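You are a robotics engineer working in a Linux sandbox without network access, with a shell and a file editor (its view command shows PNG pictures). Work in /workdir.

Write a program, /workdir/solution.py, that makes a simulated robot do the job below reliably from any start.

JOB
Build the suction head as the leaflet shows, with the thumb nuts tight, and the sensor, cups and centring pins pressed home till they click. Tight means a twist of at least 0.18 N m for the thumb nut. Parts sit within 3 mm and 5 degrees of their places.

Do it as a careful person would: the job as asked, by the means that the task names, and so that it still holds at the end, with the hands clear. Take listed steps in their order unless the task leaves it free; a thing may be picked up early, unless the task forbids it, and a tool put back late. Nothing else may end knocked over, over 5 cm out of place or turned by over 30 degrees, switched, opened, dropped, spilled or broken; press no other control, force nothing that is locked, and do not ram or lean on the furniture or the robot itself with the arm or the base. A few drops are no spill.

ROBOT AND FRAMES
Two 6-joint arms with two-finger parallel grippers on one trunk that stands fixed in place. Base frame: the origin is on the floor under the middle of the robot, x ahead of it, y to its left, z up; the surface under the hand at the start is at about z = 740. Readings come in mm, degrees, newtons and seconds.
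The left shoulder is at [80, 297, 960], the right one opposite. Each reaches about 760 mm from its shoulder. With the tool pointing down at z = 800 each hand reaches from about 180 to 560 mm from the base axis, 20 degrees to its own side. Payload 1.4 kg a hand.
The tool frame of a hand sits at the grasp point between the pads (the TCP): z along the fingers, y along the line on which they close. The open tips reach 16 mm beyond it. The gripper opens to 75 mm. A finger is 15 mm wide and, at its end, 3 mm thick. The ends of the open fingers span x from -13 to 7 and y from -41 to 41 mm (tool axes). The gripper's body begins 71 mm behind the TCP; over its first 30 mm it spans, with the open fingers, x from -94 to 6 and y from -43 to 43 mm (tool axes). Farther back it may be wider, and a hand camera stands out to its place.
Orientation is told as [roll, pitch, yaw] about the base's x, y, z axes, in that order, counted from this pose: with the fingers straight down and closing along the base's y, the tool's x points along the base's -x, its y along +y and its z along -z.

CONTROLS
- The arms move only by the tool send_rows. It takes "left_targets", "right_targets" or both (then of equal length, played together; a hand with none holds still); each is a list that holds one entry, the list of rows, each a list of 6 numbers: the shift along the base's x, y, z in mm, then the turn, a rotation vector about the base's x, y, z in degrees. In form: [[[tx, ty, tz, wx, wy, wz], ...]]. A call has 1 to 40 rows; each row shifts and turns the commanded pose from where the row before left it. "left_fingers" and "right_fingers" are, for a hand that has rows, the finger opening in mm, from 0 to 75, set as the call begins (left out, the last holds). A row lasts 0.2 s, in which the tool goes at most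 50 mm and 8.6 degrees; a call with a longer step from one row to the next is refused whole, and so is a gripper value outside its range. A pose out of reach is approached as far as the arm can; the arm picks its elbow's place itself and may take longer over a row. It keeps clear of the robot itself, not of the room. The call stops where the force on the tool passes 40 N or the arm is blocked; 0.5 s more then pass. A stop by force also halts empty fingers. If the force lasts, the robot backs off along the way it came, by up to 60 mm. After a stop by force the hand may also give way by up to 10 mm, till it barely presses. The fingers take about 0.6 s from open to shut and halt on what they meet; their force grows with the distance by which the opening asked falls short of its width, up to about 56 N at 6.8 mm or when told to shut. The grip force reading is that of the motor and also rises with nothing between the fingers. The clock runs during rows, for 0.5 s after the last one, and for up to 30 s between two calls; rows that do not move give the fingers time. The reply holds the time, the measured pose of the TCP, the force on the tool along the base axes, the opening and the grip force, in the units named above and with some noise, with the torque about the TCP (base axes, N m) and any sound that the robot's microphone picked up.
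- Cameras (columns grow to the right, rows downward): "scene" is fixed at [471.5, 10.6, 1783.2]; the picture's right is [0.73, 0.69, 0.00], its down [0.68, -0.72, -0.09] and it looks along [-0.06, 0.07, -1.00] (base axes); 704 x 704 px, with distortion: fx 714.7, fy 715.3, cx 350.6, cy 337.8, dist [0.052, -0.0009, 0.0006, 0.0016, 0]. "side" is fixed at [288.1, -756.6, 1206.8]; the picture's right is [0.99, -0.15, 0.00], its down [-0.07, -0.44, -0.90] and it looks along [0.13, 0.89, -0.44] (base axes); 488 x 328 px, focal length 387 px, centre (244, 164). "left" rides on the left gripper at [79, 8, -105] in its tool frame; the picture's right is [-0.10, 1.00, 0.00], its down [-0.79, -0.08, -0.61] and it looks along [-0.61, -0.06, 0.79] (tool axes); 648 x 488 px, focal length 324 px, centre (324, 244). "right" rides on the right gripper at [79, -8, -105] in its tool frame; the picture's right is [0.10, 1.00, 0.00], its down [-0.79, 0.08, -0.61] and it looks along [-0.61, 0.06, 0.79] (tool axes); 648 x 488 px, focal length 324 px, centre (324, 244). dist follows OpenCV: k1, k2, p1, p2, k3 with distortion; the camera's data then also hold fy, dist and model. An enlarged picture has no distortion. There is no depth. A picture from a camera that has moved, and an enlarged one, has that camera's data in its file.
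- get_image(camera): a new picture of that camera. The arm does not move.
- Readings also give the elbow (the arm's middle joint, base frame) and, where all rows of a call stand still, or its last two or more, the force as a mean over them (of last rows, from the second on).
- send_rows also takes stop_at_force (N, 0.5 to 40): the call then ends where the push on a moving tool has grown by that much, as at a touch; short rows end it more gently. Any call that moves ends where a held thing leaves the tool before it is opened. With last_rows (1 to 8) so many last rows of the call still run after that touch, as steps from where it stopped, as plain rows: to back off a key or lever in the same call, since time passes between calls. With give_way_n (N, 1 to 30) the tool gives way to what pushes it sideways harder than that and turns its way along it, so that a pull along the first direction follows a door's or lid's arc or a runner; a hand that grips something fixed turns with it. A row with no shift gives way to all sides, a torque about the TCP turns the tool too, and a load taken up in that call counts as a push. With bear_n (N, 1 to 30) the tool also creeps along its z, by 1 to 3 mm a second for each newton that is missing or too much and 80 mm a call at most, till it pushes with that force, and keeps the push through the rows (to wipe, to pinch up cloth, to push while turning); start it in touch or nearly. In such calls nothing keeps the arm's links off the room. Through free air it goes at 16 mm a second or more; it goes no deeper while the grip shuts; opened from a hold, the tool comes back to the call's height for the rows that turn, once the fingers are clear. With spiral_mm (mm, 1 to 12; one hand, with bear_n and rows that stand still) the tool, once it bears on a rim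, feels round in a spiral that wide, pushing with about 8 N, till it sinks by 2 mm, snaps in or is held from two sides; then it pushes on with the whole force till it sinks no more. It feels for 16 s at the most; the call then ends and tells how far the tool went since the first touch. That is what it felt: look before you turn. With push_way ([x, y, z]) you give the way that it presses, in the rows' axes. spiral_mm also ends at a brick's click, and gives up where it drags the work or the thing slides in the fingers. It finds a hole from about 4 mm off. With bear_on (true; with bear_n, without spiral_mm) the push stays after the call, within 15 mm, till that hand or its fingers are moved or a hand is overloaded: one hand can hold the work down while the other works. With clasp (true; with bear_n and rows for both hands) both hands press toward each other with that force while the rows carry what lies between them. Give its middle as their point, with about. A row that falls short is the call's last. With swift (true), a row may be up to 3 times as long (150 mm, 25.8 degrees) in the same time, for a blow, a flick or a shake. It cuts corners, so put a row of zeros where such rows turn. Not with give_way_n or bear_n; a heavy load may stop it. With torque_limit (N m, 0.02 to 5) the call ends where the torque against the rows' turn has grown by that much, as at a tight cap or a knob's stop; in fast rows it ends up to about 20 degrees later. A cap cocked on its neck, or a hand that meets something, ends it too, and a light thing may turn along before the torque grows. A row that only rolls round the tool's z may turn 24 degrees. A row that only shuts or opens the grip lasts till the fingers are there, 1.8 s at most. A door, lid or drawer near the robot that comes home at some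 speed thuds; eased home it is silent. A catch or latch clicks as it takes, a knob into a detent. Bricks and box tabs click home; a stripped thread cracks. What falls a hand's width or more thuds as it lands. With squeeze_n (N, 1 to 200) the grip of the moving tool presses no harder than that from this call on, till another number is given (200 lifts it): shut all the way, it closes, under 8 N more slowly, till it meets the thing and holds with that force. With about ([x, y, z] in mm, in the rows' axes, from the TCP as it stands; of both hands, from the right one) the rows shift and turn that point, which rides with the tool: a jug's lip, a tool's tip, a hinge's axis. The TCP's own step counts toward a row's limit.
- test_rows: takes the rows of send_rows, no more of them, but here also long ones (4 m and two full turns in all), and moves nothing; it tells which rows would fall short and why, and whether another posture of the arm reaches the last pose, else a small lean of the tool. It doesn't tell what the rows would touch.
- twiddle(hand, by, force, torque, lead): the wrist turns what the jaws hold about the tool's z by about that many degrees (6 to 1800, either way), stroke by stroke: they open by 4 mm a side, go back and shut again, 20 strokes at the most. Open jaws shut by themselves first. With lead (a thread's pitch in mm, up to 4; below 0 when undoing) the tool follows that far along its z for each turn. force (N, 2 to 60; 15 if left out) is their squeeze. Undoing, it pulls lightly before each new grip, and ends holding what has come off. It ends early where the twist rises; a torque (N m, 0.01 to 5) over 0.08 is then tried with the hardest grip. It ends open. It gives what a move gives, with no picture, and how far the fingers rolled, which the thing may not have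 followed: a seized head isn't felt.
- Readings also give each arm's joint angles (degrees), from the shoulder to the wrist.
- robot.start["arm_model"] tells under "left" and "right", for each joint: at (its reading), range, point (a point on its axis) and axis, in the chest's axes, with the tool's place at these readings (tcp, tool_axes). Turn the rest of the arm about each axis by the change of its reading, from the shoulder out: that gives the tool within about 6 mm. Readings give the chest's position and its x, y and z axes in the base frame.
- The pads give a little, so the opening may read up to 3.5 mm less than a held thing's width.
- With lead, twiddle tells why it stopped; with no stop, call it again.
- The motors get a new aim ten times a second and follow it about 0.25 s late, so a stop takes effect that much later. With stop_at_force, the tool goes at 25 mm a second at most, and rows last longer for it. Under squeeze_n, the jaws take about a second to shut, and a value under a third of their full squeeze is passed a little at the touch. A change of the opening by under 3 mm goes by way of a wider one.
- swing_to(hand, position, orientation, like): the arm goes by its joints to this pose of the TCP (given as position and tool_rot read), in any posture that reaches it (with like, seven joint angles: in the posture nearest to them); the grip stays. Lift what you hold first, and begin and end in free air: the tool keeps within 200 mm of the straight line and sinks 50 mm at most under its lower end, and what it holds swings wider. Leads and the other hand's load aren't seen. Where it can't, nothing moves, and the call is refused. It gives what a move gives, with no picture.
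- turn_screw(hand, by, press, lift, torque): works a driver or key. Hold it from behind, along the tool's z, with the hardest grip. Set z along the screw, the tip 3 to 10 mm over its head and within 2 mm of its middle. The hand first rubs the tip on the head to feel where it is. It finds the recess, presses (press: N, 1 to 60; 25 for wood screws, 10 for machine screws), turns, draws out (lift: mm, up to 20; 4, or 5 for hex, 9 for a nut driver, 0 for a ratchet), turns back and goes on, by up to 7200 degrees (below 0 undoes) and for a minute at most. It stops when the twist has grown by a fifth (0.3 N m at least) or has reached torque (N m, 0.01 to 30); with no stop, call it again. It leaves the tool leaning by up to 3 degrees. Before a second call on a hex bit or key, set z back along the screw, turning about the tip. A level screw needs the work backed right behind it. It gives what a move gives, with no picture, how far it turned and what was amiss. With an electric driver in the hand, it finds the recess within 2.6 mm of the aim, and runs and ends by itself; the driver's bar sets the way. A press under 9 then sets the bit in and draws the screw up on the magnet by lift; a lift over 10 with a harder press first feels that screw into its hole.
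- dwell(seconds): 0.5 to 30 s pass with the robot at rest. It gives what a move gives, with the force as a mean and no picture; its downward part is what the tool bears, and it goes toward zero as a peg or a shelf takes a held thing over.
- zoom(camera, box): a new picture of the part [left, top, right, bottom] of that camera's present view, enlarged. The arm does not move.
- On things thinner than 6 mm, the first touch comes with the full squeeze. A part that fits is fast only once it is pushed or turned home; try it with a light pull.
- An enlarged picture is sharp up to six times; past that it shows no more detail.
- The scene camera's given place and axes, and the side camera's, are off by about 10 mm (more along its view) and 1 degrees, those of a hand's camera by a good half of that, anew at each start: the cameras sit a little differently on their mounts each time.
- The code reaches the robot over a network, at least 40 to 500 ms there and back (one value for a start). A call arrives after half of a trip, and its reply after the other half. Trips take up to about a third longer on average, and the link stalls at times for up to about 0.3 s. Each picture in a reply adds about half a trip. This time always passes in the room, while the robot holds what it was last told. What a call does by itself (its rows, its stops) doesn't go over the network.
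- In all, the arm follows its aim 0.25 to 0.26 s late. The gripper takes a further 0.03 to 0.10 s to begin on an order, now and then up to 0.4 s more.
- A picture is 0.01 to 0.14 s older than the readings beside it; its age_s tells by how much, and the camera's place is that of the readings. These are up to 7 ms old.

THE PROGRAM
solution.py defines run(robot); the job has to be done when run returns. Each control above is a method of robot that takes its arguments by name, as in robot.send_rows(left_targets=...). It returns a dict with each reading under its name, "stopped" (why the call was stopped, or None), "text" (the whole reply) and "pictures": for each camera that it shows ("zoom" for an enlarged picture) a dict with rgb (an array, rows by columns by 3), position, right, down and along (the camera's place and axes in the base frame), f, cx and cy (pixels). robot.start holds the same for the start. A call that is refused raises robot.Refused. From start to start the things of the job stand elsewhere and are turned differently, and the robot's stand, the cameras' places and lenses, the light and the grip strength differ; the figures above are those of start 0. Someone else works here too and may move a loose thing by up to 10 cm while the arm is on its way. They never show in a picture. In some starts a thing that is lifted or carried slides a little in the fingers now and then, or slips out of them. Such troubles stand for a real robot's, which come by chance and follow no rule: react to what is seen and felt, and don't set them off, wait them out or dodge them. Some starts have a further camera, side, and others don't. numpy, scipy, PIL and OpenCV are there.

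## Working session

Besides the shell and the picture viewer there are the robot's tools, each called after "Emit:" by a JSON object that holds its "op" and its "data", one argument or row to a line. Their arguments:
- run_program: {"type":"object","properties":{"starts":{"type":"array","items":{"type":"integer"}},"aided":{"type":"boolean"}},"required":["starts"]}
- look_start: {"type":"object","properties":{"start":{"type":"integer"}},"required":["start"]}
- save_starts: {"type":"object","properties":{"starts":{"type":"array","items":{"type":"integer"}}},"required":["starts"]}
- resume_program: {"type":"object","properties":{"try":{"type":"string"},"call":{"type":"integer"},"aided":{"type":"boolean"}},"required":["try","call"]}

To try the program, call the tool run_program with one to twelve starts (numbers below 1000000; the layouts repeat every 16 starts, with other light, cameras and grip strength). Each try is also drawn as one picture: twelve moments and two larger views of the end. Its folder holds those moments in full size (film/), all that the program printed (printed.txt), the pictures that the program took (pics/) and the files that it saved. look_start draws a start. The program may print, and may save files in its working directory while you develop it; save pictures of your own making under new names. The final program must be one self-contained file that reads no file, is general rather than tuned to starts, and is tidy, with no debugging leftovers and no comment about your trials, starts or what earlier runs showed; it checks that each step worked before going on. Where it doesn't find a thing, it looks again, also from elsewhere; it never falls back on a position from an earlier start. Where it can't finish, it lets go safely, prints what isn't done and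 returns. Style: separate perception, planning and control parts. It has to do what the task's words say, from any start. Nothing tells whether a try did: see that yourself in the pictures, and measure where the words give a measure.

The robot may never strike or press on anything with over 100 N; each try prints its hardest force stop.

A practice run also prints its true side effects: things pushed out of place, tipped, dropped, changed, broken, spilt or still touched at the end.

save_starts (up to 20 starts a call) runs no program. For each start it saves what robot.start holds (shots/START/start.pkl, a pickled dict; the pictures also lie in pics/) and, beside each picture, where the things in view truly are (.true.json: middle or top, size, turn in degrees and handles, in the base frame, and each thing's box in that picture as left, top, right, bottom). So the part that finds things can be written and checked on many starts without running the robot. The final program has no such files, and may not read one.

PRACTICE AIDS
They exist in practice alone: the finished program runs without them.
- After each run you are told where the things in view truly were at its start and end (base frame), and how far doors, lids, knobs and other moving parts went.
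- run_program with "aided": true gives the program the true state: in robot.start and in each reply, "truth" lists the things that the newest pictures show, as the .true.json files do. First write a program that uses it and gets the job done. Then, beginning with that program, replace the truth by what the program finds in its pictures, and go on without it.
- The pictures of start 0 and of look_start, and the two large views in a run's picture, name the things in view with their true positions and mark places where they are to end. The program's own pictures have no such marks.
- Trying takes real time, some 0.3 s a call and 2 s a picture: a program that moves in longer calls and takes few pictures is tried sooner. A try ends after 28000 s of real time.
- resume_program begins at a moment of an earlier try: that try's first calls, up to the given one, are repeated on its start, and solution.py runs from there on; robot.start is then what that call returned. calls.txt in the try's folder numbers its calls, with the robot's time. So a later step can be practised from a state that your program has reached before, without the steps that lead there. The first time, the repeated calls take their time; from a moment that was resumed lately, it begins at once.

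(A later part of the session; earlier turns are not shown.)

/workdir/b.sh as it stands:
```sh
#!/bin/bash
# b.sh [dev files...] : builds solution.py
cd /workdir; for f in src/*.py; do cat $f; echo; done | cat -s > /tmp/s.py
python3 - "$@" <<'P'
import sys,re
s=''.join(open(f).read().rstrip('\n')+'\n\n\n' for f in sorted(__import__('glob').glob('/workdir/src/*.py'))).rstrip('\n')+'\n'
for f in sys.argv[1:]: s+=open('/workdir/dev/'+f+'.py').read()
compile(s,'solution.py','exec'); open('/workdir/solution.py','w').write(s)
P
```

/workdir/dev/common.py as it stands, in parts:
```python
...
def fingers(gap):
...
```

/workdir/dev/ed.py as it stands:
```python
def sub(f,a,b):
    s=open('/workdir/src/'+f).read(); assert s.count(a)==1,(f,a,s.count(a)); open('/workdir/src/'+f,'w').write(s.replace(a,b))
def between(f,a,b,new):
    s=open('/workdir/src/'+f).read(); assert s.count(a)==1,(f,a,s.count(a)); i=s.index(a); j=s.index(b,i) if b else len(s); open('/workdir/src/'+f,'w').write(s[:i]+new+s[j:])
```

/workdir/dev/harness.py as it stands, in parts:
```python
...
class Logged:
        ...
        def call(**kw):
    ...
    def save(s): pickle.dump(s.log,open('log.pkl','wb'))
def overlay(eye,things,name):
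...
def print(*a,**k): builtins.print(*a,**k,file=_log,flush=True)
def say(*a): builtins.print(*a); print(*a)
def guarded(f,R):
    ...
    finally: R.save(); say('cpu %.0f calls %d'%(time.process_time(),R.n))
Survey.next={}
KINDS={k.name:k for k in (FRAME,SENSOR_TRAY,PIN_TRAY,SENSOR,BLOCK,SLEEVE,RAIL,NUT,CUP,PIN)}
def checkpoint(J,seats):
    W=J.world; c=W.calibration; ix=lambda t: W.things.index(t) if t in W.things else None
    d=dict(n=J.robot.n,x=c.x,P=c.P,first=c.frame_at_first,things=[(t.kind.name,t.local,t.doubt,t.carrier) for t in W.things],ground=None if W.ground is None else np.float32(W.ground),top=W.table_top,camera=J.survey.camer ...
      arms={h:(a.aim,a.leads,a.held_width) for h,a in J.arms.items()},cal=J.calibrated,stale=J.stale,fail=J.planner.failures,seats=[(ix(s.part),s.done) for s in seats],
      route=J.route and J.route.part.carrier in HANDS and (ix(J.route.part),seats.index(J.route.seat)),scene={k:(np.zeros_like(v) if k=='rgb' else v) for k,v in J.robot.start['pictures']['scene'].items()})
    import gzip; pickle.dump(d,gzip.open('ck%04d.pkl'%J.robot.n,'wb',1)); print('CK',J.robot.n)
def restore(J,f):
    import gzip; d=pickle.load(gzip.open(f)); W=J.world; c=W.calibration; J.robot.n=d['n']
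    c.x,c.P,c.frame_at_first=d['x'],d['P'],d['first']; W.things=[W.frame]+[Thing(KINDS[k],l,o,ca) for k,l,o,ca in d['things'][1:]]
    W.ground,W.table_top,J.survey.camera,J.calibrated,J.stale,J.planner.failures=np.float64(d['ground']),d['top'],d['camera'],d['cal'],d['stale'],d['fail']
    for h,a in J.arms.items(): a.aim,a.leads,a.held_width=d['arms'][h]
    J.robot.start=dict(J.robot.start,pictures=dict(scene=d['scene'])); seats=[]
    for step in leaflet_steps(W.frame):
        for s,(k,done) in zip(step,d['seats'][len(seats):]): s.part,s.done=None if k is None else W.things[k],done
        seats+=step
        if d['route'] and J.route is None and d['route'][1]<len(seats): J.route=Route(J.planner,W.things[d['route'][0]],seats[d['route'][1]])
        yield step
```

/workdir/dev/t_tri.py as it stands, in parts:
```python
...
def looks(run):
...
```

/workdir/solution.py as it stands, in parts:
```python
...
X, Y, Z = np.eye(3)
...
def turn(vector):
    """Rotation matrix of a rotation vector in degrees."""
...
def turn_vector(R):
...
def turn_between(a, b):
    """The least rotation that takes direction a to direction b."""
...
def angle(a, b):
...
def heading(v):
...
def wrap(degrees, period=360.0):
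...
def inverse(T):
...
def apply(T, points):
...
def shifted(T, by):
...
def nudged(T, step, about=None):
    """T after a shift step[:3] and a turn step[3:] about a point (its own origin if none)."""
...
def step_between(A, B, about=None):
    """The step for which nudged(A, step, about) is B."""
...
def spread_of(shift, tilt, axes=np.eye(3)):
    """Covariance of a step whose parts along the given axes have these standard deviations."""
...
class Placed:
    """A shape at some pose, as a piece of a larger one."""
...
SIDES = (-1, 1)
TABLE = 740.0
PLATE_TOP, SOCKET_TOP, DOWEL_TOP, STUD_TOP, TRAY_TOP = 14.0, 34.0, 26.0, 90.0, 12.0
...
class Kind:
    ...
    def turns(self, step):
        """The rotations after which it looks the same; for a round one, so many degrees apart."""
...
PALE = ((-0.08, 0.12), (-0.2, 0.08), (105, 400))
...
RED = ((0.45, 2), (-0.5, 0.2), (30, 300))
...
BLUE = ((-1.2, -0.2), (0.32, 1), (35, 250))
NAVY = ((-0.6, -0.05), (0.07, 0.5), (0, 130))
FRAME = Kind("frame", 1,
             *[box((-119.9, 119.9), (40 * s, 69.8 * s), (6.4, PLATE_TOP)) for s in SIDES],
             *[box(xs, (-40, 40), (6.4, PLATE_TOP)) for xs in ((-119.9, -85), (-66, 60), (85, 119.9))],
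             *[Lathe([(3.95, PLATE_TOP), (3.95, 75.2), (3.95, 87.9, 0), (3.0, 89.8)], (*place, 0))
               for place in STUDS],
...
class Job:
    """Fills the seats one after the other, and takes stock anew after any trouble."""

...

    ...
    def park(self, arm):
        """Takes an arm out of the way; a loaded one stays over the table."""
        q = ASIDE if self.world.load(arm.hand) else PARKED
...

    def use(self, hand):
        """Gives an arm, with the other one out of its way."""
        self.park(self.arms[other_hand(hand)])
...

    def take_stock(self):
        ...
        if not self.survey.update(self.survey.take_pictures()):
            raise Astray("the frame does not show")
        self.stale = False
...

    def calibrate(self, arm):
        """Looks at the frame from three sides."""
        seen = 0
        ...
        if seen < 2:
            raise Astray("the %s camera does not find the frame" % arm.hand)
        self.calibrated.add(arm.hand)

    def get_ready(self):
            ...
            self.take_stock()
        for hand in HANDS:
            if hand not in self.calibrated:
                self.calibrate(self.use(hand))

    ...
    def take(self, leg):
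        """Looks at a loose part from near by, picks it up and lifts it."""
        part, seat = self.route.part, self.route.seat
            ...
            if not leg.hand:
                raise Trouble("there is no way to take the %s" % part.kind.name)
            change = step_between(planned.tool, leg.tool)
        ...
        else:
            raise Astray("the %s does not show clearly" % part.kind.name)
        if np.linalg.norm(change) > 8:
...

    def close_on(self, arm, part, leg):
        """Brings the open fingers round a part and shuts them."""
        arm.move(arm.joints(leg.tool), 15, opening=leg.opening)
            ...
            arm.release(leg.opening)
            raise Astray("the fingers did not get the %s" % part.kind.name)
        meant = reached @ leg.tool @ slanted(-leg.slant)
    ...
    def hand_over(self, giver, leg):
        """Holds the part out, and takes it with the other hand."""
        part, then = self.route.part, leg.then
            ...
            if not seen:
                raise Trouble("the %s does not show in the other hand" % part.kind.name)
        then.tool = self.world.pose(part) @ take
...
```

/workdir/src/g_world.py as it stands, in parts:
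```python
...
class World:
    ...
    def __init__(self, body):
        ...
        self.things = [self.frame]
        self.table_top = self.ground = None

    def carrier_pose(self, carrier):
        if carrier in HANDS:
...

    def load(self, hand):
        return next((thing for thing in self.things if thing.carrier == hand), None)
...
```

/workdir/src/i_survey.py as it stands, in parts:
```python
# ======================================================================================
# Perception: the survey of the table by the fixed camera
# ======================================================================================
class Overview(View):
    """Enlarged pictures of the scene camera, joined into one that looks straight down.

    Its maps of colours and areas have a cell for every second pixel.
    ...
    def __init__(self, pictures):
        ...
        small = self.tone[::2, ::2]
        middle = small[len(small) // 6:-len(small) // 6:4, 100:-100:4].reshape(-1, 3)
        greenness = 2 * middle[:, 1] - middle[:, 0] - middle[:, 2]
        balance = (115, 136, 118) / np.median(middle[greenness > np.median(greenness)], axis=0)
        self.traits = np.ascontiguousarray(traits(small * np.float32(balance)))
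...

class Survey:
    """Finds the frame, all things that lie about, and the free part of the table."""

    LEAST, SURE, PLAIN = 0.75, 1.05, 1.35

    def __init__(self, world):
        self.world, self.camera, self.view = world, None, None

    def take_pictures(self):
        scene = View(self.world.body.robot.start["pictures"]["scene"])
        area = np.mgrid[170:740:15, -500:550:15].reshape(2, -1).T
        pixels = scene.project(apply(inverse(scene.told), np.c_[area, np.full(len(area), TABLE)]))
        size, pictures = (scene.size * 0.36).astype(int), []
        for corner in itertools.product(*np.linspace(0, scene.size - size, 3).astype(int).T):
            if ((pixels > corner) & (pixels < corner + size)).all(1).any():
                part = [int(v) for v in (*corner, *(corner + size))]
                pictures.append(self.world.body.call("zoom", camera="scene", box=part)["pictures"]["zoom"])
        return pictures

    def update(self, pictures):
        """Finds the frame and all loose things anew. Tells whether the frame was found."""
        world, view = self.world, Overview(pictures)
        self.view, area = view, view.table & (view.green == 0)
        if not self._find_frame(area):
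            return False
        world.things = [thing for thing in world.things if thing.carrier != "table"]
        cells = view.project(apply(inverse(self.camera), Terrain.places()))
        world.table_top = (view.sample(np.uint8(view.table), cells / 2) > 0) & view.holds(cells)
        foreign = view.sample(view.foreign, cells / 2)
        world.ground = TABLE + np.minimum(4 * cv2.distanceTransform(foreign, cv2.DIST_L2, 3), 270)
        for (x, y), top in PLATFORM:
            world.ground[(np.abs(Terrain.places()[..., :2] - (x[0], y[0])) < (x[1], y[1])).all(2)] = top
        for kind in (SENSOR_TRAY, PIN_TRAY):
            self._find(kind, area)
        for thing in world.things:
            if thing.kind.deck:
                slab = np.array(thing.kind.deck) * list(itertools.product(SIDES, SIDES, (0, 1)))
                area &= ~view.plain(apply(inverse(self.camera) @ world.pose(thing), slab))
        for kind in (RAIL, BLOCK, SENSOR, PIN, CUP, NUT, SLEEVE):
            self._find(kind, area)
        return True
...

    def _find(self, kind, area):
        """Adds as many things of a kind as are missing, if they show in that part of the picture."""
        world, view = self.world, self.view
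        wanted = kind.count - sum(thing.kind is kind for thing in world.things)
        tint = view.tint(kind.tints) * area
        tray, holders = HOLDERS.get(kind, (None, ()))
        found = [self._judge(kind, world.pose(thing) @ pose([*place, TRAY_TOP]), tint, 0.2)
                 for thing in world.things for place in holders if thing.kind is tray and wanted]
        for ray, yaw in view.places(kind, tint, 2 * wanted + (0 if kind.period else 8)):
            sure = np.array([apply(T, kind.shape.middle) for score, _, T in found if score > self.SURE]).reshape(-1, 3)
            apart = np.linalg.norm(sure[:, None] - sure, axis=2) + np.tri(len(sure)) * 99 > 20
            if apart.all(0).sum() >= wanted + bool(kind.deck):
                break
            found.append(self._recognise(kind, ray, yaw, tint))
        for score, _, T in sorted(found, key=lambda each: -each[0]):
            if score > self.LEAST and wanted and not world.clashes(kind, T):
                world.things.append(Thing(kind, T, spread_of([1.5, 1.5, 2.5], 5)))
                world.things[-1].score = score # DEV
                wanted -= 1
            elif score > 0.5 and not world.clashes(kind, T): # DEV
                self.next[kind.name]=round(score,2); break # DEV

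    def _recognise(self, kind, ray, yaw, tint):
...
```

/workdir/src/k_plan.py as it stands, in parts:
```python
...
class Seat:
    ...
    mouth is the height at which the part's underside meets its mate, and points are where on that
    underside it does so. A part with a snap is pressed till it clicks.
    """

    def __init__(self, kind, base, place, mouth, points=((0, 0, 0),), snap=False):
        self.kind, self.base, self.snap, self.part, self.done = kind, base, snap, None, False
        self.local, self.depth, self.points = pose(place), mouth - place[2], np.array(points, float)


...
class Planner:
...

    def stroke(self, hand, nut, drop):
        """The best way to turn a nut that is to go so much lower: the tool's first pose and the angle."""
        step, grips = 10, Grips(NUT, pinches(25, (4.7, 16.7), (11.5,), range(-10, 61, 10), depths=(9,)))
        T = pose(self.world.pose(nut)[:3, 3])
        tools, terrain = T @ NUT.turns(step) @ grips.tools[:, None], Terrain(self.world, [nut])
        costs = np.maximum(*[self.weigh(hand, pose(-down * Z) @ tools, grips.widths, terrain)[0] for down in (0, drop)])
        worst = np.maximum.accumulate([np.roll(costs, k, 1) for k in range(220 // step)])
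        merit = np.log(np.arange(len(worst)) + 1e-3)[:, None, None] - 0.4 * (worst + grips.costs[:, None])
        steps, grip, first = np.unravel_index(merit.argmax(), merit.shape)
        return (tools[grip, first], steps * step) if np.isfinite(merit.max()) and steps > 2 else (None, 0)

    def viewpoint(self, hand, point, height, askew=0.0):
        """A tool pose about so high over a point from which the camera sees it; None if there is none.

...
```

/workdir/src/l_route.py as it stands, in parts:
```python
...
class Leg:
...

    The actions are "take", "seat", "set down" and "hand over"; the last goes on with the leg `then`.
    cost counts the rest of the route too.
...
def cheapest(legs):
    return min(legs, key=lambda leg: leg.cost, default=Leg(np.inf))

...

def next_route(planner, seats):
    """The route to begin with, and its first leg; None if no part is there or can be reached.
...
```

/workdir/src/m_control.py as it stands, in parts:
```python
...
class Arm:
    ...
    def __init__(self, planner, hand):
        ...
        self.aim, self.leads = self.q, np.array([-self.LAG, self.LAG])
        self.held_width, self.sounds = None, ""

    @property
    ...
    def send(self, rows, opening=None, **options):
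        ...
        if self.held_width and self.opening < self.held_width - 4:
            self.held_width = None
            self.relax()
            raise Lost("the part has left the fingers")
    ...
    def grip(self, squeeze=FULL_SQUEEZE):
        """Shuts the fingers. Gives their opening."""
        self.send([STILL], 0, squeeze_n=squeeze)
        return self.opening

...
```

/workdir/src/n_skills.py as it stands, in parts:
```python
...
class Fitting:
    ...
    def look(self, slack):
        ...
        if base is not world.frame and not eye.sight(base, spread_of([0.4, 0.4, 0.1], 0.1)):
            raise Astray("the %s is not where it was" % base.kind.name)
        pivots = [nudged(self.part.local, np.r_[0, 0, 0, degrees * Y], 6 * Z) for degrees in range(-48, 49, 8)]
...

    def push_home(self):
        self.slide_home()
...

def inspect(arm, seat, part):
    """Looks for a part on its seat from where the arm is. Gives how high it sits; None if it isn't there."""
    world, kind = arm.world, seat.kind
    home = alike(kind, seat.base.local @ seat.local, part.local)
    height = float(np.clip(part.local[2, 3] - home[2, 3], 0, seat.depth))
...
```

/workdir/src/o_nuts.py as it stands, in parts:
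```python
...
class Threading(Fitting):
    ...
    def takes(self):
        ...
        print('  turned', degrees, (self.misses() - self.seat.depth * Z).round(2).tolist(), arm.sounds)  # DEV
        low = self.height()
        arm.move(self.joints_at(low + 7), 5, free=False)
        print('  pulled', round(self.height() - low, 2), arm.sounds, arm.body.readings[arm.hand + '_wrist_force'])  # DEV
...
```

```bash
cd /workdir && cp -r src /tmp/src_0845 && cat > /tmp/e.py <<'E'
import sys; sys.path.insert(0,'/workdir/dev')
from ed import *
# ---- survey: split into Finder and Survey
sub('i_survey.py','''        middle = small[len(small) // 6:-len(small) // 6:4, 100:-100:4].reshape(-1, 3)
''','''        middle = small[len(small) // 6:-len(small) // 6:4, 100:-100:4].reshape(-1, 3)
        middle = middle[middle.any(1)]
''')
sub('i_survey.py','''    """Enlarged pictures of the scene camera, joined into one that looks straight down.
''','''    """Pictures of the table from one place, joined into one that looks straight down.
''')
s=open('/workdir/src/i_survey.py').read()
a=s.index('class Survey:'); b=s.index('    def _find(self, kind, area):')
head,finder=s[:a],s[b:]
finder=finder.replace('def _find(self, kind, area):','def find(self, kind):').replace(', if they show in that part of the picture."""',', if they show."""').replace('view.tint(kind.tints) * area','view.tint(kind.tints) * self.area')
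finder=finder.replace('''        found = [self._judge(kind, world.pose(thing) @ pose([*place, TRAY_TOP]), tint, 0.2)
''','''        found = [self._judge(kind, world.pose(thing) @ pose([*place, TRAY_TOP]), tint, 0.2)
''')
finder=finder.replace('''            sure = np.array([apply(T, kind.shape.middle) for score, _, T in found if score > self.SURE]).reshape(-1, 3)
''','''            sure = np.array([apply(T, kind.shape.middle) for score, _, T in found
                             if score - world.distrust(kind, T) > self.SURE]).reshape(-1, 3)
''').replace('''sorted(found, key=lambda each: -each[0]):''','''sorted(found, key=lambda each: world.distrust(kind, each[2]) - each[0]):''')
finder=finder.replace('''                world.things[-1].score = score # DEV
''','''                world.things[-1].score = score  # DEV
''').replace('''            elif score > 0.5 and not world.clashes(kind, T): # DEV
                self.next[kind.name]=round(score,2); break # DEV
''','')
new='''class Finder:
    """Finds loose things in an overview whose camera has a known pose."""

    LEAST, SURE, PLAIN = 0.75, 1.05, 1.35

    def __init__(self, world, view, camera):
        self.world, self.view, self.camera = world, view, camera
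        self.area = view.table & (view.green == 0)

    def leave_out_decks(self):
        """From now on, overlooks the bare parts of the trays and the frame."""
        for thing in self.world.things:
            if thing.kind.deck:
                slab = np.array(thing.kind.deck) * list(itertools.product(SIDES, SIDES, (0, 1)))
                self.area &= ~self.view.plain(apply(inverse(self.camera) @ self.world.pose(thing), slab))

'''+finder.rstrip('\n')+'''


class Survey:
    """Finds the frame, all things that lie about, and the free part of the table."""

    def __init__(self, world):
        self.world, self.camera = world, None

    def overview(self):
        """Takes enlarged pictures of the table with the scene camera."""
        scene = View(self.world.body.robot.start["pictures"]["scene"])
        area = np.mgrid[170:740:15, -500:550:15].reshape(2, -1).T
        pixels = scene.project(apply(inverse(scene.told), np.c_[area, np.full(len(area), TABLE)]))
        size, pictures = (scene.size * 0.36).astype(int), []
        for corner in itertools.product(*np.linspace(0, scene.size - size, 3).astype(int).T):
            if ((pixels > corner) & (pixels < corner + size)).all(1).any():
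                part = [int(v) for v in (*corner, *(corner + size))]
                pictures.append(self.world.body.call("zoom", camera="scene", box=part)["pictures"]["zoom"])
        return Overview(pictures)

    def find_frame(self, view):
        """Tells whether the frame was found. The first sight of it also tells where the camera is."""
        world, first = self.world, self.camera is None
        camera = view.told if first else self.camera
        back = inverse(camera)
        doubt = spread_of([8, 8, 25], [1.5, 1.5, 2]) if first else spread_of([5, 5, 0.3], [0.1, 0.1, 2])
        assembly = world.assembly()
        starts = [] if first else [back @ world.calibration.frame()]
        tint = view.tint([PALE] + [RED, BLUE, NAVY] * (len(assembly.pieces) > 1)) * (view.table & (view.green == 0))
        for (ray, yaw), flip in itertools.product(view.places(FRAME, tint, 2), (0, 180)):
            guess = back @ resting(FRAME, turn((yaw + flip) * Z), camera, ray, None)
            starts += itertools.islice(search(view, FRAME.shape, [guess], (), 50, 4, (-3, 0, 3)), 1)
        rough = sorted((fit([view], FRAME.shape, T, turned(doubt, back), reach=14) for T in starts),
                       key=lambda sighting: -sighting.support)
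        best = max((fit([view], assembly, each.T, turned(doubt, back), reach=5) for each in rough[:3]),
                   key=lambda sighting: sighting.support, default=None)
        print('  scene frame', best and round(best.support, 2))  # DEV
        if best is None or best.support < 0.5:
            return False
        T = camera @ best.T
        flat = pose([*T[:2, 3], TABLE], turn(heading(T[:3, 0]) * Z))
        if first:
            self.camera = flat @ inverse(best.T)
        world.calibration.frame_seen_at(flat, first)
        return True

    def find_loose_things(self, view):
        """Forgets all that lay on the table, and finds it anew."""
        world, finder = self.world, Finder(self.world, view, self.camera)
        world.things = [thing for thing in world.things if thing.carrier != "table"]
        cells = view.project(apply(inverse(self.camera), Terrain.places()))
        world.table_top = (view.sample(np.uint8(view.table), cells / 2) > 0) & view.holds(cells)
        foreign = view.sample(view.foreign, cells / 2)
        world.ground = TABLE + np.minimum(4 * cv2.distanceTransform(foreign, cv2.DIST_L2, 3), 270)
        for (x, y), top in PLATFORM:
            world.ground[(np.abs(Terrain.places()[..., :2] - (x[0], y[0])) < (x[1], y[1])).all(2)] = top
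        for kind in (SENSOR_TRAY, PIN_TRAY):
            finder.find(kind)
        finder.leave_out_decks()
        for kind in (RAIL, BLOCK, SENSOR, PIN, CUP, NUT, SLEEVE):
            finder.find(kind)

    def find_from_hand(self, eye, kinds):
        """Looks for missing things of these kinds with a hand's camera."""
        picture, camera = self.world.body.call("get_image", camera=eye.hand)["pictures"][eye.hand], eye.camera()
        view = Overview([dict(picture, **dict(zip(("right", "down", "along", "position"), camera[:3].T)))])
        finder = Finder(self.world, view, view.told)
        finder.leave_out_decks()
        for kind in kinds:
            finder.find(kind)
'''
open('/workdir/src/i_survey.py','w').write(head+new)
sub('i_survey.py','''# Perception: the survey of the table by the fixed camera''','''# Perception: the survey of the table''')

# ---- world
sub('g_world.py','''        self.table_top = self.ground = None
''','''        self.table_top = self.ground = None
        self.absences = []
''')
sub('g_world.py','''    def load(self, hand):''','''    def missed(self, thing):
        """Notes that a closer look did not find a thing where it was believed to be."""
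        self.absences.append((thing.kind, apply(self.pose(thing), thing.kind.shape.middle)))

    def distrust(self, kind, T):
        """How much those looks speak against a thing of this kind at T."""
        middle = apply(T, kind.shape.middle)
        return sum(0.25 for other, place in self.absences if other is kind and np.linalg.norm(place - middle) < 14)

    def loose(self, kind):
        return [thing for thing in self.things if thing.kind is kind and thing.carrier == "table"]

    def load(self, hand):''')

# ---- planner
sub('k_plan.py','''        self.kind, self.base, self.snap, self.part, self.done = kind, base, snap, None, False
        self.local, self.depth, self.points = pose(place), mouth - place[2], np.array(points, float)
''','''        self.kind, self.base, self.snap = kind, base, snap
        self.local, self.depth, self.points = pose(place), mouth - place[2], np.array(points, float)
        self.part, self.fast, self.pushes, self.done = None, False, 0, False
''')
sub('k_plan.py','''    underside it does so. A part with a snap is pressed till it clicks.
''','''    underside it does so. A part with a snap is pressed till it clicks; then it is fast, as is a
    nut that is tight. pushes counts how often the part that is on the seat was pushed home.
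''')
between('k_plan.py','    def stroke(self, hand, nut, drop):','    def viewpoint(','''    def stroke(self, hand, nut, drop):
        """The best way to turn a nut that is to go so much lower: its cost, the tool's first pose and the angle."""
        step, grips = 10, Grips(NUT, pinches(25, (4.7, 16.7), (13,), range(-10, 61, 10), depths=(9,)))
        T = pose(self.world.pose(nut)[:3, 3])
        tools, terrain = T @ NUT.turns(step) @ grips.tools[:, None], Terrain(self.world, [nut])
        costs = np.maximum(*[self.weigh(hand, pose(-down * Z) @ tools, grips.widths, terrain)[0] for down in (0, drop)])
        worst = np.maximum.accumulate([np.roll(costs, k, 1) for k in range(220 // step)])[3:]
        angles = step * np.arange(3, 3 + len(worst))
        costs = 0.4 * (worst + grips.costs[:, None]) - np.log(angles / 220)[:, None, None]
        length, grip, first = np.unravel_index(costs.argmin(), costs.shape)
        return costs.min(), tools[grip, first], angles[length]

''')
sub('l_route.py','''def next_route(planner, seats):''','''def lay_down_leg(planner, hand, width):
    """How a hand can put its load on the bare table, lying as low as it can, without a plan for it."""
    world, part = planner.world, planner.world.load(hand)
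    terrain, middle = Terrain(world), apply(part.local, part.kind.shape.middle)
    points = np.vstack([apply(part.local, part.kind.shape.corners), hand_points(width)[0] + 2 * Z])
    yaws, leans = np.mgrid[-180:180:15, -45:61:15].reshape(2, -1)
    R = turns_about(2, yaws) @ turns_about(1, -leans) @ TOOL_DOWN
    heights, legs = (R[:, 2] @ (middle - points).T).max(1), []
    for spot in free_spots(world, terrain, part.kind):
        tools = poses(spot[:3, 3] + np.outer(heights + 1, Z) - R @ middle, R)
        costs, openings = (each[0] for each in planner.weigh(hand, tools[None], np.array([width]), terrain))
        if part.kind.period:
            costs += np.abs(wrap(np.degrees(np.arctan2(*(R @ part.local[:3, 0]).T[1::-1])) - heading(spot[:, 0]), 180)) / 15
        best = np.argmin(costs + 0.2 * heights)
        legs.append(Leg(costs[best] + 0.2 * heights[best], "set down", hand, tools[best], openings[best], width))
    return cheapest(legs)


def regrip_leg(planner, part, hand_at=None):
    """How to take hold of a part that is on its seat."""
    grips, terrain, legs = GRIPS[part.kind], Terrain(planner.world, [part]), []
    for hand in HANDS:
        option = planner.at_part(hand, part, terrain, hand_at=hand_at)
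        k = np.argmin(option.costs + grips.costs)
        legs.append(Leg(option.costs[k] + grips.costs[k], "take", hand, option.tools[k], option.openings[k],
                        grips.widths[k]))
    return cheapest(legs)


def next_route(planner, seats):''')
sub('l_route.py','''    return min(legs, key=lambda leg: leg.cost, default=Leg(np.inf))''','''    return min([Leg(np.inf), *legs], key=lambda leg: leg.cost)''')

# ---- control
sub('m_control.py','''        self.held_width, self.sounds = None, ""
''','''        self.shut, self.held_width, self.sounds = False, None, ""
''')
sub('m_control.py','''        self.send([STILL], 0, squeeze_n=squeeze)
''','''        self.shut = True
        self.send([STILL], 0, squeeze_n=squeeze)
''')
sub('m_control.py','''        self.held_width = None
        self.send([STILL], opening)''','''        self.shut, self.held_width = False, None
        self.send([STILL], opening)''')

# ---- skills
between('n_skills.py','    def push_home(self):','def inspect(','''    def holds(self):
        """Tries the part with a light pull."""
        low = self.height()
        self.arm.move(self.joints_at(low + 7), 5, free=False)
        print('  pulled', round(self.height() - low, 2), self.arm.sounds, self.arm.body.readings[self.arm.hand + '_wrist_force'])  # DEV
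        return self.height() < low + 3.5

    def push_home(self):
        self.seat.pushes += 1
        self.slide_home()
        if self.seat.snap:
            self.press()
            self.seat.fast = self.clicked() or self.height() < 2 and self.holds()
            if not self.seat.fast:
                self.arm.move(self.joints_at(-1), 8, free=False)

    def engaged(self):
        """Whether the part may be on its mate."""
        misses = self.misses()
        return misses[:, 2].max() < self.seat.depth + (-2.5 if self.arm.held_width else 30) \\
            and np.abs(misses[:, :2]).max() < 8

    def let_go(self, opening):
        """Leaves the part where it is."""
        self.arm.set_aim(self.arm.q)
        self.world.hand_over(self.part, "frame")
        self.seat.part = self.part
        self.world.calibration.frame_disturbed(1.0, 0.5)
        self.arm.release(opening)


''')
sub('n_skills.py','''def inspect(arm, seat, part):
    """Looks for a part on its seat from where the arm is. Gives how high it sits; None if it isn't there."""
    world, kind = arm.world, seat.kind
''','''def inspect(arm, seat):
    """Looks for the part on a seat from where the arm is. Gives how high it sits; None if it isn't there."""
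    world, kind, part = arm.world, seat.kind, seat.part
''')
between('o_nuts.py','        low = self.height()\n',None,'''        if self.holds():
            return True
        arm.rise(4, 8)
        swivel(arm, axis, -degrees, 0)
        return False

    def push_home(self):
        """The rest of the way is not pushed but turned."""


class Screwing:
    """Runs a nut that has caught on its stud down, stroke by stroke, and tightens it.

    The strokes are made with a light squeeze, so that the pads slip before the frame turns.
    """

    SQUEEZE, OPENING = 15, 39.0
    STALL, TWIST = 0.25, 0.75

    def __init__(self, arm, seat, first, degrees):
        self.arm, self.world, self.seat, self.nut, self.degrees = arm, arm.world, seat, seat.part, degrees
        self.grip = shifted(first, -self.axis())

    def axis(self):
        return self.world.pose(self.nut)[:3, 3]

    def height(self):
        return self.nut.local[2, 3] - self.seat.local[2, 3]

    def look(self):
        self.world.calibration.frame_disturbed(1.0, 0.5)
        height = inspect(self.arm, self.seat)
        if height is None:
            raise Astray("the thumb nut does not show on its stud")
        self.nut.local = shifted(self.seat.local, max(height, 0) * Z)

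    def take_hold(self, squeeze):
        """Shuts the fingers on the nut. Gives the point of its axis between them, in the tool frame."""
        if not 21 < self.arm.grip(squeeze) < 28:
            raise Astray("the fingers did not get the thumb nut")
        return apply(inverse(self.arm.tool), self.axis() + 13 * Z) * (1, 0, 1)

    def let_go(self):
        self.arm.ease()
        self.arm.release(self.OPENING)

    def turned(self):
        """How far the tool is from the beginning of a stroke, clockwise."""
        return wrap(heading(self.grip[:3, 1]) - heading(self.arm.tool[:3, 1]) - 90) + 90

    def swing_back(self):
        first, turned = shifted(self.grip, self.axis()), self.turned()
        self.arm.follow(self.arm.joints(np.array([nudged(first, np.r_[0, 0, 0, -degrees * Z], self.axis())
                                                  for degrees in np.linspace(turned, 0, int(abs(turned) / 3) + 2)])))

    def stroke(self, press):
        """Turns the nut once, and comes back. Gives how far it went, and whether it stalled."""
        centre, begun = self.take_hold(self.SQUEEZE), self.turned()
        ran = swivel(self.arm, apply(self.arm.tool, centre), self.degrees, -PITCH * self.degrees / 360, press,
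                     free=False, torque_limit=self.STALL)
        degrees, stalled = self.turned() - begun, not ran or np.abs(self.arm.aim - self.arm.q)[4:].max() > 1.4
        print(' stroke', round(degrees), ran, ((self.arm.aim - self.arm.q) * 10).round(), round(self.height(), 2), self.arm.sounds, self.arm.body.readings['time_s'])  # DEV
        self.let_go()
        self.nut.local = shifted(self.nut.local, -min(PITCH * degrees / 360, self.height()) * Z)
        self.swing_back()
        return degrees, stalled

    def tighten(self):
        """Leans on the nut with a twist well over what is asked. Tells whether it bore that twice."""
        centre, borne = self.take_hold(FULL_SQUEEZE), 0
        for _ in range(6):
            before = self.turned()
            self.arm.set_aim(self.arm.bearing(centre, 0 * Z, -self.TWIST * Z))
            borne = borne + 1 if self.turned() - before < 2.0 else 0
            print(' tighten', round(self.turned() - before, 2), ((self.arm.aim - self.arm.q) * 10).round(), self.arm.body.readings[self.arm.hand + '_ft_torque'], self.arm.sounds)  # DEV
            if borne == 2:
                break
        self.let_go()
        return borne == 2

    def run(self):
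        """Turns the nut till it is tight. It watches whether the nut comes down as it should."""
        self.arm.move(self.arm.joints(shifted(self.grip, self.axis())), 12)
        seen, since, idle = self.height(), 0, 0
        while idle < 5:
            degrees, stalled = self.stroke(1.5 if idle or self.height() > 6.5 else 0)
            since += degrees
            if stalled or since > 500 or self.height() < 0.1:
                self.look()
                if (stalled or self.height() < 0.3) and self.height() < 1.5:
                    if self.tighten():
                        return
                    self.swing_back()
                idle = 0 if seen - self.height() > 0.5 else idle + 1
                seen, since = min(seen, self.height()), 0
        raise Trouble("the thumb nut does not go down")
''')
E
python3 /tmp/e.py && cat > src/p_job.py <<'E'
# ======================================================================================
# The job
# ======================================================================================

class Job:
    """Fills the seats one after the other, and takes stock anew after any trouble."""

    LOOK_HEIGHT, PATIENCE = 55.0, 30

    def __init__(self, robot):
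        self.robot, self.world = robot, World(Body(robot))
        self.planner, self.survey = Planner(self.world), Survey(self.world)
        self.arms = {hand: Arm(self.planner, hand) for hand in HANDS}
        self.mishaps = (Trouble, robot.Refused, ArithmeticError, ValueError)
        self.calibrated, self.frame_stale, self.things_stale = set(), True, True
        self.route, self.legs_in_hand = None, 0

    def holder(self):
        """The arm that holds a part, if any."""
        return next((arm for arm in self.arms.values() if self.world.load(arm.hand)), None)

    # ---- Getting ready ----

    def park(self, arm):
        """Takes an arm out of the way; a loaded one stays over the table."""
        q = ASIDE if self.world.load(arm.hand) else PARKED
        if np.abs(arm.q - q).max() > 4:
            if self.world.ground is None:
                arm.follow(np.linspace(arm.q, q, 40)[1:])
            else:
                arm.travel(q)

    def use(self, hand):
        """Gives an arm, with the other one out of its way."""
        self.park(self.arms[other_hand(hand)])
        return self.arms[hand]

    def take_stock(self):
        """Surveys the table with the arms out of the way. A loaded arm hides too much for more than the frame."""
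        for arm in self.arms.values():
            self.park(arm)
        view = self.survey.overview()
        if not self.survey.find_frame(view):
            raise Astray("the frame does not show")
        self.frame_stale = False
        if not self.holder():
            self.survey.find_loose_things(view)
            self.things_stale = False
        survey_overlay(self, view)  # DEV

    def calibrate(self, arm):
        """Looks at the frame from three sides."""
        seen = 0
        for askew, height in ((0, 190), (-55, 175), (55, 175), (25, 230), (-25, 230)):
            tool = self.planner.viewpoint(arm.hand, self.world.pose(self.world.frame)[:3, 3], height,
                                          askew * arm.links.mirror)
            if tool is not None and seen < 3:
                arm.travel(arm.joints(tool), WIDE_OPEN)
                arm.eye.look()
                if not seen:
                    arm.eye.learn_mount()
                seen += arm.eye.learn_from_frame()
                overlay(arm.eye, [self.world.frame], 'cal')  # DEV
        if seen < 2:
            raise Astray("the %s camera does not find the frame" % arm.hand)
        self.calibrated.add(arm.hand)

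    def get_ready(self):
        if self.frame_stale or self.things_stale and not self.holder():
            self.take_stock()
        for hand in HANDS:
            if hand not in self.calibrated:
                self.calibrate(self.use(hand))

    def search(self, kinds):
        """Looks over the table with the hand cameras till one more part of these kinds turns up."""
        known = len(self.world.things)
        for hand, (x, y) in itertools.product(HANDS, ((280, 380), (480, 340), (480, 90), (280, 110))):
            arm = self.use(hand)
            tool = self.planner.viewpoint(hand, np.array([x, -arm.links.mirror * y, TABLE]), 170)
            if tool is not None:
                arm.travel(arm.joints(tool), WIDE_OPEN)
                self.survey.find_from_hand(arm.eye, kinds)
                if len(self.world.things) > known:
                    return

    # ---- Picking up and putting down ----

    def fetch(self, seats):
        """Takes up a part for one of these seats."""
        kinds = [seat.kind for seat in seats]
        self.route, leg = next_route(self.planner, seats)
        if self.route is None and any(len(self.world.loose(kind)) < kinds.count(kind) for kind in kinds):
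            self.search(set(kinds))
            self.route, leg = next_route(self.planner, seats)
        if self.route is None:
            raise Astray("no %s can be taken" % kinds[0].name)
        print('ROUTE', self.route.part.kind.name, self.route.part.local[:3, 3], self.route.seat.local[:3, 3], leg.hand, round(leg.cost, 1), self.world.body.readings['time_s'])  # DEV
        self.take(leg)

    def take(self, leg):
        """Looks at a loose part from near by, picks it up and lifts it."""
        part, seat = self.route.part, self.route.seat
        for _ in range(4):
            arm, planned = self.use(leg.hand), leg
            arm.travel(self.planner.above(arm.hand, arm.joints(leg.tool), self.LOOK_HEIGHT), leg.opening)
            arm.eye.look(apply(part.local, part.kind.shape.middle), part.kind.shape.radius + 16)
            found = arm.eye.find(part)
            overlay(arm.eye, [part], 'find')  # DEV
            if not found:
                self.planner.avoid(arm.hand, leg.tool)
                self.world.missed(part)
                raise Astray("the %s is not where it was" % part.kind.name)
            leg = Route(self.planner, part, seat).first_leg((leg.hand, leg.tool))
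            if not leg.hand:
                raise Trouble("there is no way to take the %s" % part.kind.name)
            change = step_between(planned.tool, leg.tool)
            print('  take', leg.hand, round(leg.cost, 1), change, 'slant', leg.slant, 'open', leg.opening)  # DEV
            if leg.hand == planned.hand and np.linalg.norm(change[3:]) < 35 and np.linalg.norm(change[:3]) < 30:
                break
        else:
            raise Astray("the %s does not show clearly" % part.kind.name)
        if np.linalg.norm(change) > 8:
            arm.move(self.planner.above(arm.hand, arm.joints(leg.tool), self.LOOK_HEIGHT), 30, opening=leg.opening)
        self.close_on(arm, part, leg)
        self.legs_in_hand = 0
        arm.rise(30, 12 if part.kind in HOLDERS else 20)

    def close_on(self, arm, part, leg):
        """Brings the open fingers round a part and shuts them."""
        arm.move(arm.joints(leg.tool), 15, opening=leg.opening)
        if abs(arm.tool[2, 3] - leg.tool[2, 3]) > 2:
            arm.dip(9 * Z, arm.tool[2, 3] - leg.tool[2, 3])
        arm.trim(9 * Z[None], apply(leg.tool, [9 * Z]), leg.tool[:3, 2], 2.2, 1)
        reached = inverse(arm.tool)
        width = arm.grip()
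        print('  grip', width, step_between(leg.tool, inverse(reached)), step_between(inverse(reached), arm.tool))  # DEV
        if not leg.width - 4 < width < leg.width + 3:
            self.planner.avoid(arm.hand, leg.tool)
            arm.release(max(leg.opening, width + 6))
            raise Astray("the fingers did not get the %s" % part.kind.name)
        meant = reached @ leg.tool @ slanted(-leg.slant)
        between = apply(meant, 9 * Z)
        squared = np.r_[-between[1] * Y, turn_vector(turn_between(meant[:3, 1], Y))]
        part.local, part.carrier = nudged(reached @ self.world.pose(part), squared, between), arm.hand
        part.doubt = spread_of([1.0, 0.4, 1.0], [1, 3, 1]) * (1 + abs(leg.slant) / 6)
        arm.held_width = width

    def set_down(self, arm, leg):
        part = self.world.load(arm.hand)
        arm.travel(self.planner.above(arm.hand, arm.joints(leg.tool), 25))
        arm.move(arm.joints(shifted(leg.tool, -2.5 * Z)), 8, free=False)
        arm.set_aim(arm.q)
        self.world.hand_over(part, "table")
        arm.release(leg.opening)
        arm.rise(40)

    def lay_down(self, arm):
        """Gets rid of a part that the hand can't go on with."""
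        leg = lay_down_leg(self.planner, arm.hand, arm.held_width + 1.5)
        if not leg.action:
            raise Trouble("there is no room to put the part down")
        self.things_stale = True
        self.set_down(arm, leg)

    def hand_over(self, giver, leg):
        """Holds the part out, and takes it with the other hand."""
        part, then = self.route.part, leg.then
        taker, take = self.arms[then.hand], inverse(part.local) @ then.tool
        giver.travel(giver.joints(leg.tool))
        taker.travel(taker.joints(self.world.pose(part) @ take @ pose(-70 * Z)), then.opening)
        away = taker.q
        try:
            for back in (70, 35):
                taker.move(taker.joints(self.world.pose(part) @ take @ pose(-back * Z)))
                taker.eye.look(apply(self.world.pose(part), part.kind.shape.middle), part.kind.shape.radius + 20)
                seen = taker.eye.sight(part, spread_of(back / 15, 2))
                overlay(taker.eye, [part], 'hand')  # DEV
                if not seen:
                    raise Trouble("the %s does not show in the other hand" % part.kind.name)
            then.tool = self.world.pose(part) @ take
            self.close_on(taker, part, then)
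        except Trouble:
            self.planner.avoid(giver.hand, leg.tool)
            taker.move(away)
            raise
        giver.release(leg.opening)
        giver.move(giver.joints(giver.tool @ pose(-50 * Z)))
        self.park(giver)

    def carry_on(self, arm):
        """Does the next leg for the part in hand."""
        self.legs_in_hand += 1
        leg = Route(self.planner, self.route.part, self.route.seat).next_leg(arm.hand, arm.held_width + 1.5)
        print(' LEG', leg.action, round(leg.cost, 1), self.world.body.readings['time_s'])  # DEV
        if not leg.action or self.legs_in_hand > 5:
            self.lay_down(arm)
        else:
            {"seat": self.seat, "set down": self.set_down, "hand over": self.hand_over}[leg.action](arm, leg)

    # ---- Seating ----

    def seat(self, arm, leg):
        """Sets the held part on its seat, unless it has slid too far in the fingers."""
        part, seat = self.route.part, self.route.seat
        fitting = (Threading if part.kind is NUT else Fitting)(arm, seat, part)
        if fitting.approach(leg.tool):
            seat.fast, seat.pushes = False, 0
            self.mount(fitting, leg.opening, [fitting.enter, fitting.push_home])

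    def mount(self, fitting, opening, steps):
        """Does these steps, lets go and looks. A part that may be on its mate is let go even after trouble."""
        arm = fitting.arm
        arm.sounds = ""
        try:
            for step in steps:
                step()
        except self.mishaps:
            say('  trouble at the seat', repr(sys.exc_info()[1])[:90])  # DEV
            if not fitting.engaged():
                raise
        fitting.let_go(opening)
        arm.rise(35)
        self.check(arm, fitting.seat)

    def check(self, arm, seat):
        """Sees whether the part on a seat is home. If it isn't there at all, the seat is free again."""
        part, height = seat.part, inspect(arm, seat)
        for askew in (45, -45):
            top = apply(self.world.pose(seat.base) @ seat.local, seat.kind.height * Z)
            tool = self.planner.viewpoint(arm.hand, top, 70, askew) if height is None else None
            if tool is not None:
                arm.travel(arm.joints(tool), WIDE_OPEN)
                height = inspect(arm, seat)
        if height is None:
            self.world.things.remove(part)
            seat.part = None
            raise Astray("the %s is not on its seat" % part.kind.name)
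        held = seat.fast or not seat.snap and seat.kind is not NUT
        seat.done = held and height < (1.6 if seat.pushes < 2 and not seat.fast else 2.6)
        say('SEAT', part.kind.name, round(height, 1), seat.done, arm.sounds, round(arm.body.readings['time_s']))  # DEV

    def push_again(self, seat):
        """Takes hold of a part that may not be home yet, and pushes it there."""
        part, leg = seat.part, regrip_leg(self.planner, seat.part)
        if not leg.hand:
            raise Astray("the %s can't be reached on its seat" % part.kind.name)
        arm = self.use(leg.hand)
        arm.travel(self.planner.above(arm.hand, arm.joints(leg.tool), 35), leg.opening)
        self.check(arm, seat)
        if not seat.done:
            self.route, self.legs_in_hand = Route(self.planner, part, seat), 0
            self.close_on(arm, part, regrip_leg(self.planner, part, (leg.hand, leg.tool), [leg.hand]))
            seat.part, fitting = None, Fitting(arm, seat, part)
            self.mount(fitting, leg.opening, [fitting.on_mate, fitting.push_home])

    def screw_down(self, seat):
        """Runs down and tightens the nut on a seat, with the hand that can turn it best."""
        drop = max(seat.part.local[2, 3] - seat.local[2, 3], 0)
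        plans = {hand: self.planner.stroke(hand, seat.part, drop) for hand in HANDS}
        hand = min(HANDS, key=lambda each: plans[each][0])
        cost, first, degrees = plans[hand]
        print('SCREW', hand, round(cost, 2), degrees, round(angle(first[:3, 2], -Z)))  # DEV
        if not np.isfinite(cost):
            raise Astray("the thumb nut can't be reached on its stud")
        arm = self.use(hand)
        screwing = Screwing(arm, seat, first, degrees)
        arm.travel(self.planner.above(hand, arm.joints(first), 30), Screwing.OPENING)
        self.check(arm, seat)
        if not seat.done:
            screwing.run()
            seat.fast = True
            arm.rise(30)
            self.check(arm, seat)

    # ---- The whole ----

    def advance(self, seats):
        """Does the next thing toward filling these seats."""
        self.get_ready()
        begun = next((seat for seat in seats if seat.part), None)
        if self.holder():
            self.carry_on(self.use(self.holder().hand))
        elif begun:
            (self.screw_down if begun.kind is NUT else self.push_again)(begun)
        else:
            self.fetch(seats)

    def recover(self, trouble):
        """Frees the hands after trouble, and notes what has to be looked at anew."""
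        if isinstance(trouble, (Astray, Blocked, Lost)):
            self.frame_stale = self.things_stale = True
        for arm in self.arms.values():
            load = self.world.load(arm.hand)
            if load and not arm.held_width:
                self.world.things.remove(load)
            if arm.shut and not arm.held_width:
                arm.relax()
                arm.release(arm.opening + 14)
            if isinstance(trouble, Blocked) and np.abs(arm.q - PARKED).max() > 4:
                arm.rise(30)

    def fill(self, seats):
        """Fills the seats of one step of the leaflet. Tells whether that worked."""
        fruitless, trouble = 0, None
        while fruitless < self.PATIENCE and not all(seat.done for seat in seats):
            left = [seat for seat in seats if not seat.done]
            try:
                if trouble:
                    self.recover(trouble)
                checkpoint(self)  # DEV
                self.advance(left)
                trouble = None
            except self.mishaps as mishap:
                report(self, mishap)  # DEV
                trouble = mishap
            fruitless = 0 if any(seat.done for seat in left) else fruitless + 1
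        if trouble:
            print("Giving up:", trouble)
        return fruitless < self.PATIENCE

    def withdraw(self):
        """Puts down what is still held, and takes both hands clear."""
        for _ in range(3):
            try:
                self.recover(None)
                if self.holder():
                    self.lay_down(self.use(self.holder().hand))
                for arm in self.arms.values():
                    self.park(arm)
                return
            except self.mishaps as mishap:
                print("While withdrawing:", mishap)

    def run(self):
        self.fill_steps(leaflet_steps(self.world.frame))

    def fill_steps(self, steps):
        for arm in self.arms.values():
            arm.relax()
        for seats in steps:
            self.seats += seats  # DEV
            if not self.fill(seats):
                open_seats = ", ".join(seat.kind.name for seat in seats if not seat.done)
                print("Not done: %s, and all later steps of the leaflet." % open_seats)
                break
        else:
            print("The suction head is built.")
        self.withdraw()


def run(robot):
    Job(robot).run()
E
python3 - <<'E'
import sys; sys.path.insert(0,'/workdir/dev')
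from ed import *
sub('l_route.py','def regrip_leg(planner, part, hand_at=None):','def regrip_leg(planner, part, hand_at=None, hands=HANDS):')
sub('l_route.py','''    for hand in HANDS:
        option = planner.at_part(hand, part, terrain, hand_at=hand_at)''','''    for hand in hands:
        option = planner.at_part(hand, part, terrain, hand_at=hand_at)''')
s=open('/workdir/dev/harness.py').read()
i=s.index('Survey.next={}')
s=s[:i]+'''KINDS={k.name:k for k in (FRAME,SENSOR_TRAY,PIN_TRAY,SENSOR,BLOCK,SLEEVE,RAIL,NUT,CUP,PIN)}
def report(J,e):
    print(traceback.format_exc() if not isinstance(e,Trouble) else '',end=''); say('TROUBLE',J.robot.n,repr(e)[:110])
def survey_overlay(J,v):
    W=J.world; im=v.rgb[:,:,::-1].copy(); B=inverse(J.survey.camera)
    for t in W.things:
        for u in visible_edges(v,t.kind.shape,B@W.pose(t),[Placed(o.kind.shape,B@W.pose(o)) for o in W.things if o is not t and np.linalg.norm((W.pose(o)-W.pose(t))[:2,3])<160],6)[1].round().astype(int): im[u[1]:u[1]+2,u[0]:u[0]+2]=(0,255,255)
    cv2.imwrite('o%04dsurvey.jpg'%J.robot.n,im,[1,85]); print('SURVEY',J.robot.n,len(W.things),W.calibration.frame()[:3,3],sorted((round(t.score,2),t.kind.name) for t in W.things if t.carrier=='table' and hasattr(t,'score'))[:2])
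def checkpoint(J):
    W=J.world; c=W.calibration; ix=lambda t: W.things.index(t) if t in W.things else None; seats=J.seats
    d=dict(n=J.robot.n,x=c.x,P=c.P,first=c.frame_at_first,things=[(t.kind.name,t.local,t.doubt,t.carrier) for t in W.things],ground=None if W.ground is None else np.float32(W.ground),top=W.table_top,camera=J.survey.camera,
      arms={h:(a.aim,a.leads,a.held_width,a.shut) for h,a in J.arms.items()},cal=J.calibrated,stale=(J.frame_stale,J.things_stale,J.legs_in_hand),fail=J.planner.failures,seats=[(ix(s.part),s.done,s.fast,s.pushes) for s in seats],
      route=J.route and J.route.part.carrier in HANDS and J.route.part in W.things and (ix(J.route.part),seats.index(J.route.seat)),scene={k:(np.zeros_like(v) if k=='rgb' else v) for k,v in J.robot.start['pictures']['scene'].items()})
    import gzip; pickle.dump(d,gzip.open('ck%04d.pkl'%J.robot.n,'wb',1)); print('CK',J.robot.n)
    if J.robot.n>J.saved+150: J.saved=J.robot.n; J.robot.save()
def restore(J,f):
    import gzip; d=pickle.load(gzip.open(f)); W=J.world; c=W.calibration; J.robot.n=d['n']
    c.x,c.P,c.frame_at_first=d['x'],d['P'],d['first']; W.things=[W.frame]+[Thing(KINDS[k],l,o,ca) for k,l,o,ca in d['things'][1:]]
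    W.ground,W.table_top,J.survey.camera,J.calibrated,(J.frame_stale,J.things_stale,J.legs_in_hand),J.planner.failures=np.float64(d['ground']),d['top'],d['camera'],d['cal'],d['stale'],d['fail']
    for h,a in J.arms.items(): a.aim,a.leads,a.held_width,a.shut=d['arms'][h]
    J.robot.start=dict(J.robot.start,pictures=dict(scene=d['scene']))
    def steps():
        seats=[]
        for step in leaflet_steps(W.frame):
            for s,(k,*more) in zip(step,d['seats'][len(seats):]): s.part=None if k is None else W.things[k]; s.done,s.fast,s.pushes=more
            seats+=step
            if d['route'] and J.route is None and d['route'][1]<len(seats): J.route=Route(J.planner,W.things[d['route'][0]],seats[d['route'][1]])
            yield step
    return steps()
Job.saved=0
def run(robot):
    R=Logged(robot); J=Job(R); J.seats=[]
    guarded(J.run,R); say('END',sum(s.done for s in J.seats),'of 20, t',J.world.body.readings['time_s'])
'''
open('/workdir/dev/harness.py','w').write(s)
E
./b.sh harness && python3 -m pyflakes solution.py 2>&1 | head; cat dev/t_pl.py | head -30
```

```text
python3.13: No module named pyflakes
from sv import *
import t_sv,time
np.set_printoptions(precision=1,suppress=True,linewidth=200)
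def world(s):
    f=f'/tmp/w{s}.pkl'
    if not os.path.exists(f):
        W,S=t_sv.test(s,t_sv.pictures(f'007_start{s}')); pickle.dump((W.calibration.frame(),W.table_top,W.ground,[(t.kind.name,t.local) for t in W.things[1:]]),open(f,'wb'))
    F,top,gr,th=pickle.load(open(f,'rb')); W=World(None); W.calibration.frame_seen_at(F,True); W.table_top=top; W.ground=gr
    K={k.name:k for k in globals().values() if isinstance(k,Kind)}
    W.things+=[Thing(K[n],l,np.eye(6)) for n,l in th]; return W
import os
if __name__=='__main__':
  print([len(p) for p in hand_points(30)],{k.name:len(g.costs) for k,g in GRIPS.items()})
  for s in map(int,sys.argv[1:]):
    W=world(s); P=Planner(W); t=time.time(); out=[]
    for seats in leaflet_steps(W.frame):
        todo=list(seats)
        while todo:
            ter=Terrain(W); kinds={x.kind for x in todo}
            SE={(x,h):P.at_seat(h,x,GRIPS[x.kind],ter) for x in todo for h in HANDS}
            parts=[p for p in W.things if p.kind in kinds and p.carrier=='table']; PA={}
            for p in parts:
                te=Terrain(W,[p]); PA.update({(p,h):P.at_part(h,p,te) for h in HANDS})
            C={(x,p):min(((SE[x,h].costs+PA[p,h].costs+GRIPS[x.kind].costs).min(),h[0]) for h in HANDS) for x in todo for p in parts if p.kind is x.kind}
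            x=max(todo,key=lambda x:min(99,*[c[0] for (y,p),c in C.items() if y is x])); p=min((p for p in parts if p.kind is x.kind),key=lambda p:C[x,p][0])
            c=C[x,p]; out.append('%s:%s%.1f'%(x.kind.name.split()[-1][:2],c[1],c[0]) if c[0]<99 else '%s:[%.1f|%.1f]'%(x.kind.name.split()[-1][:2],min(PA[p,h].costs.min() for h in HANDS),min(SE[x,h].costs.min() for h in HANDS)))
            p.carrier='frame'; p.local=x.base.local@x.local; x.part=p; todo.remove(x)
    print(s%16,'%.0fs'%(time.time()-t),' '.join(out))
```

```bash
cd /workdir && cat > dev/names.py <<'E'
import dis,builtins,sys
code=compile(open('/workdir/solution.py').read(),'s','exec'); ns={}; exec(code,ns); used=set(); attrs=set()
def walk(c):
    for i in dis.get_instructions(c):
        if i.opname in('LOAD_GLOBAL','LOAD_NAME'): used.add(i.argval)
        if i.opname=='LOAD_ATTR': attrs.add(i.argval)
        if i.opname=='LOAD_GLOBAL' and i.argval not in ns and not hasattr(builtins,i.argval): print('undefined',i.argval,c.co_name)
    for k in c.co_consts:
        if hasattr(k,'co_code'): walk(k)
walk(code)
print('unused',[n for n in ns if n not in used and not n.startswith('_')],[c.__name__+'.'+m for c in ns.values() if isinstance(c,type) and c.__module__=='builtins' for m in vars(c) if not m.startswith('__') and m not in attrs and m not in used])
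E
python3 dev/names.py; python3 - <<'E'
import gzip,pickle
d=pickle.load(gzip.open('/workdir/runs/016_start19/ck0240.pkl'))
d['arms']={h:(*v,v[2] is not None) for h,v in d['arms'].items()}; d['stale']=(False,False,0); d['seats']=[(k,x,x,1) for k,x in d['seats']]
print(d['seats'],d['route'])
pickle.dump(d,gzip.open('/workdir/dev/ck19_240.pkl','wb'))
E
cat > dev/f5.py <<'E'
def run(robot):
    R=Logged(robot); J=Job(R); J.seats=[]
    def steps():
        for k,s in enumerate(restore(J,'/workdir/dev/ck19_240.pkl')):
            yield s if k<3 else s[:1]
    guarded(lambda:J.fill_steps(steps()),R)
E
./b.sh harness f5; (for i in $(seq 40); do sleep 15; top -bn1 | sed -n '8,10p' | awk '{print $9,$10,$12}' | tr '\n' '|'; echo; done > /tmp/top.txt &)
```

```text
unused ['run', 'restore'] []
[(5, True, True, 1), (6, True, True, 1), (20, True, True, 1), (22, True, True, 1), (21, True, True, 1), (19, True, True, 1), (4, True, True, 1), (3, True, True, 1), (None, False, False, 1), (None, False, False, 1), (None, False, False, 1), (None, False, False, 1), (None, False, False, 1), (None, False, False, 1), (None, False, False, 1), (None, False, False, 1), (None, False, False, 1), (None, False, False, 1)] False
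```

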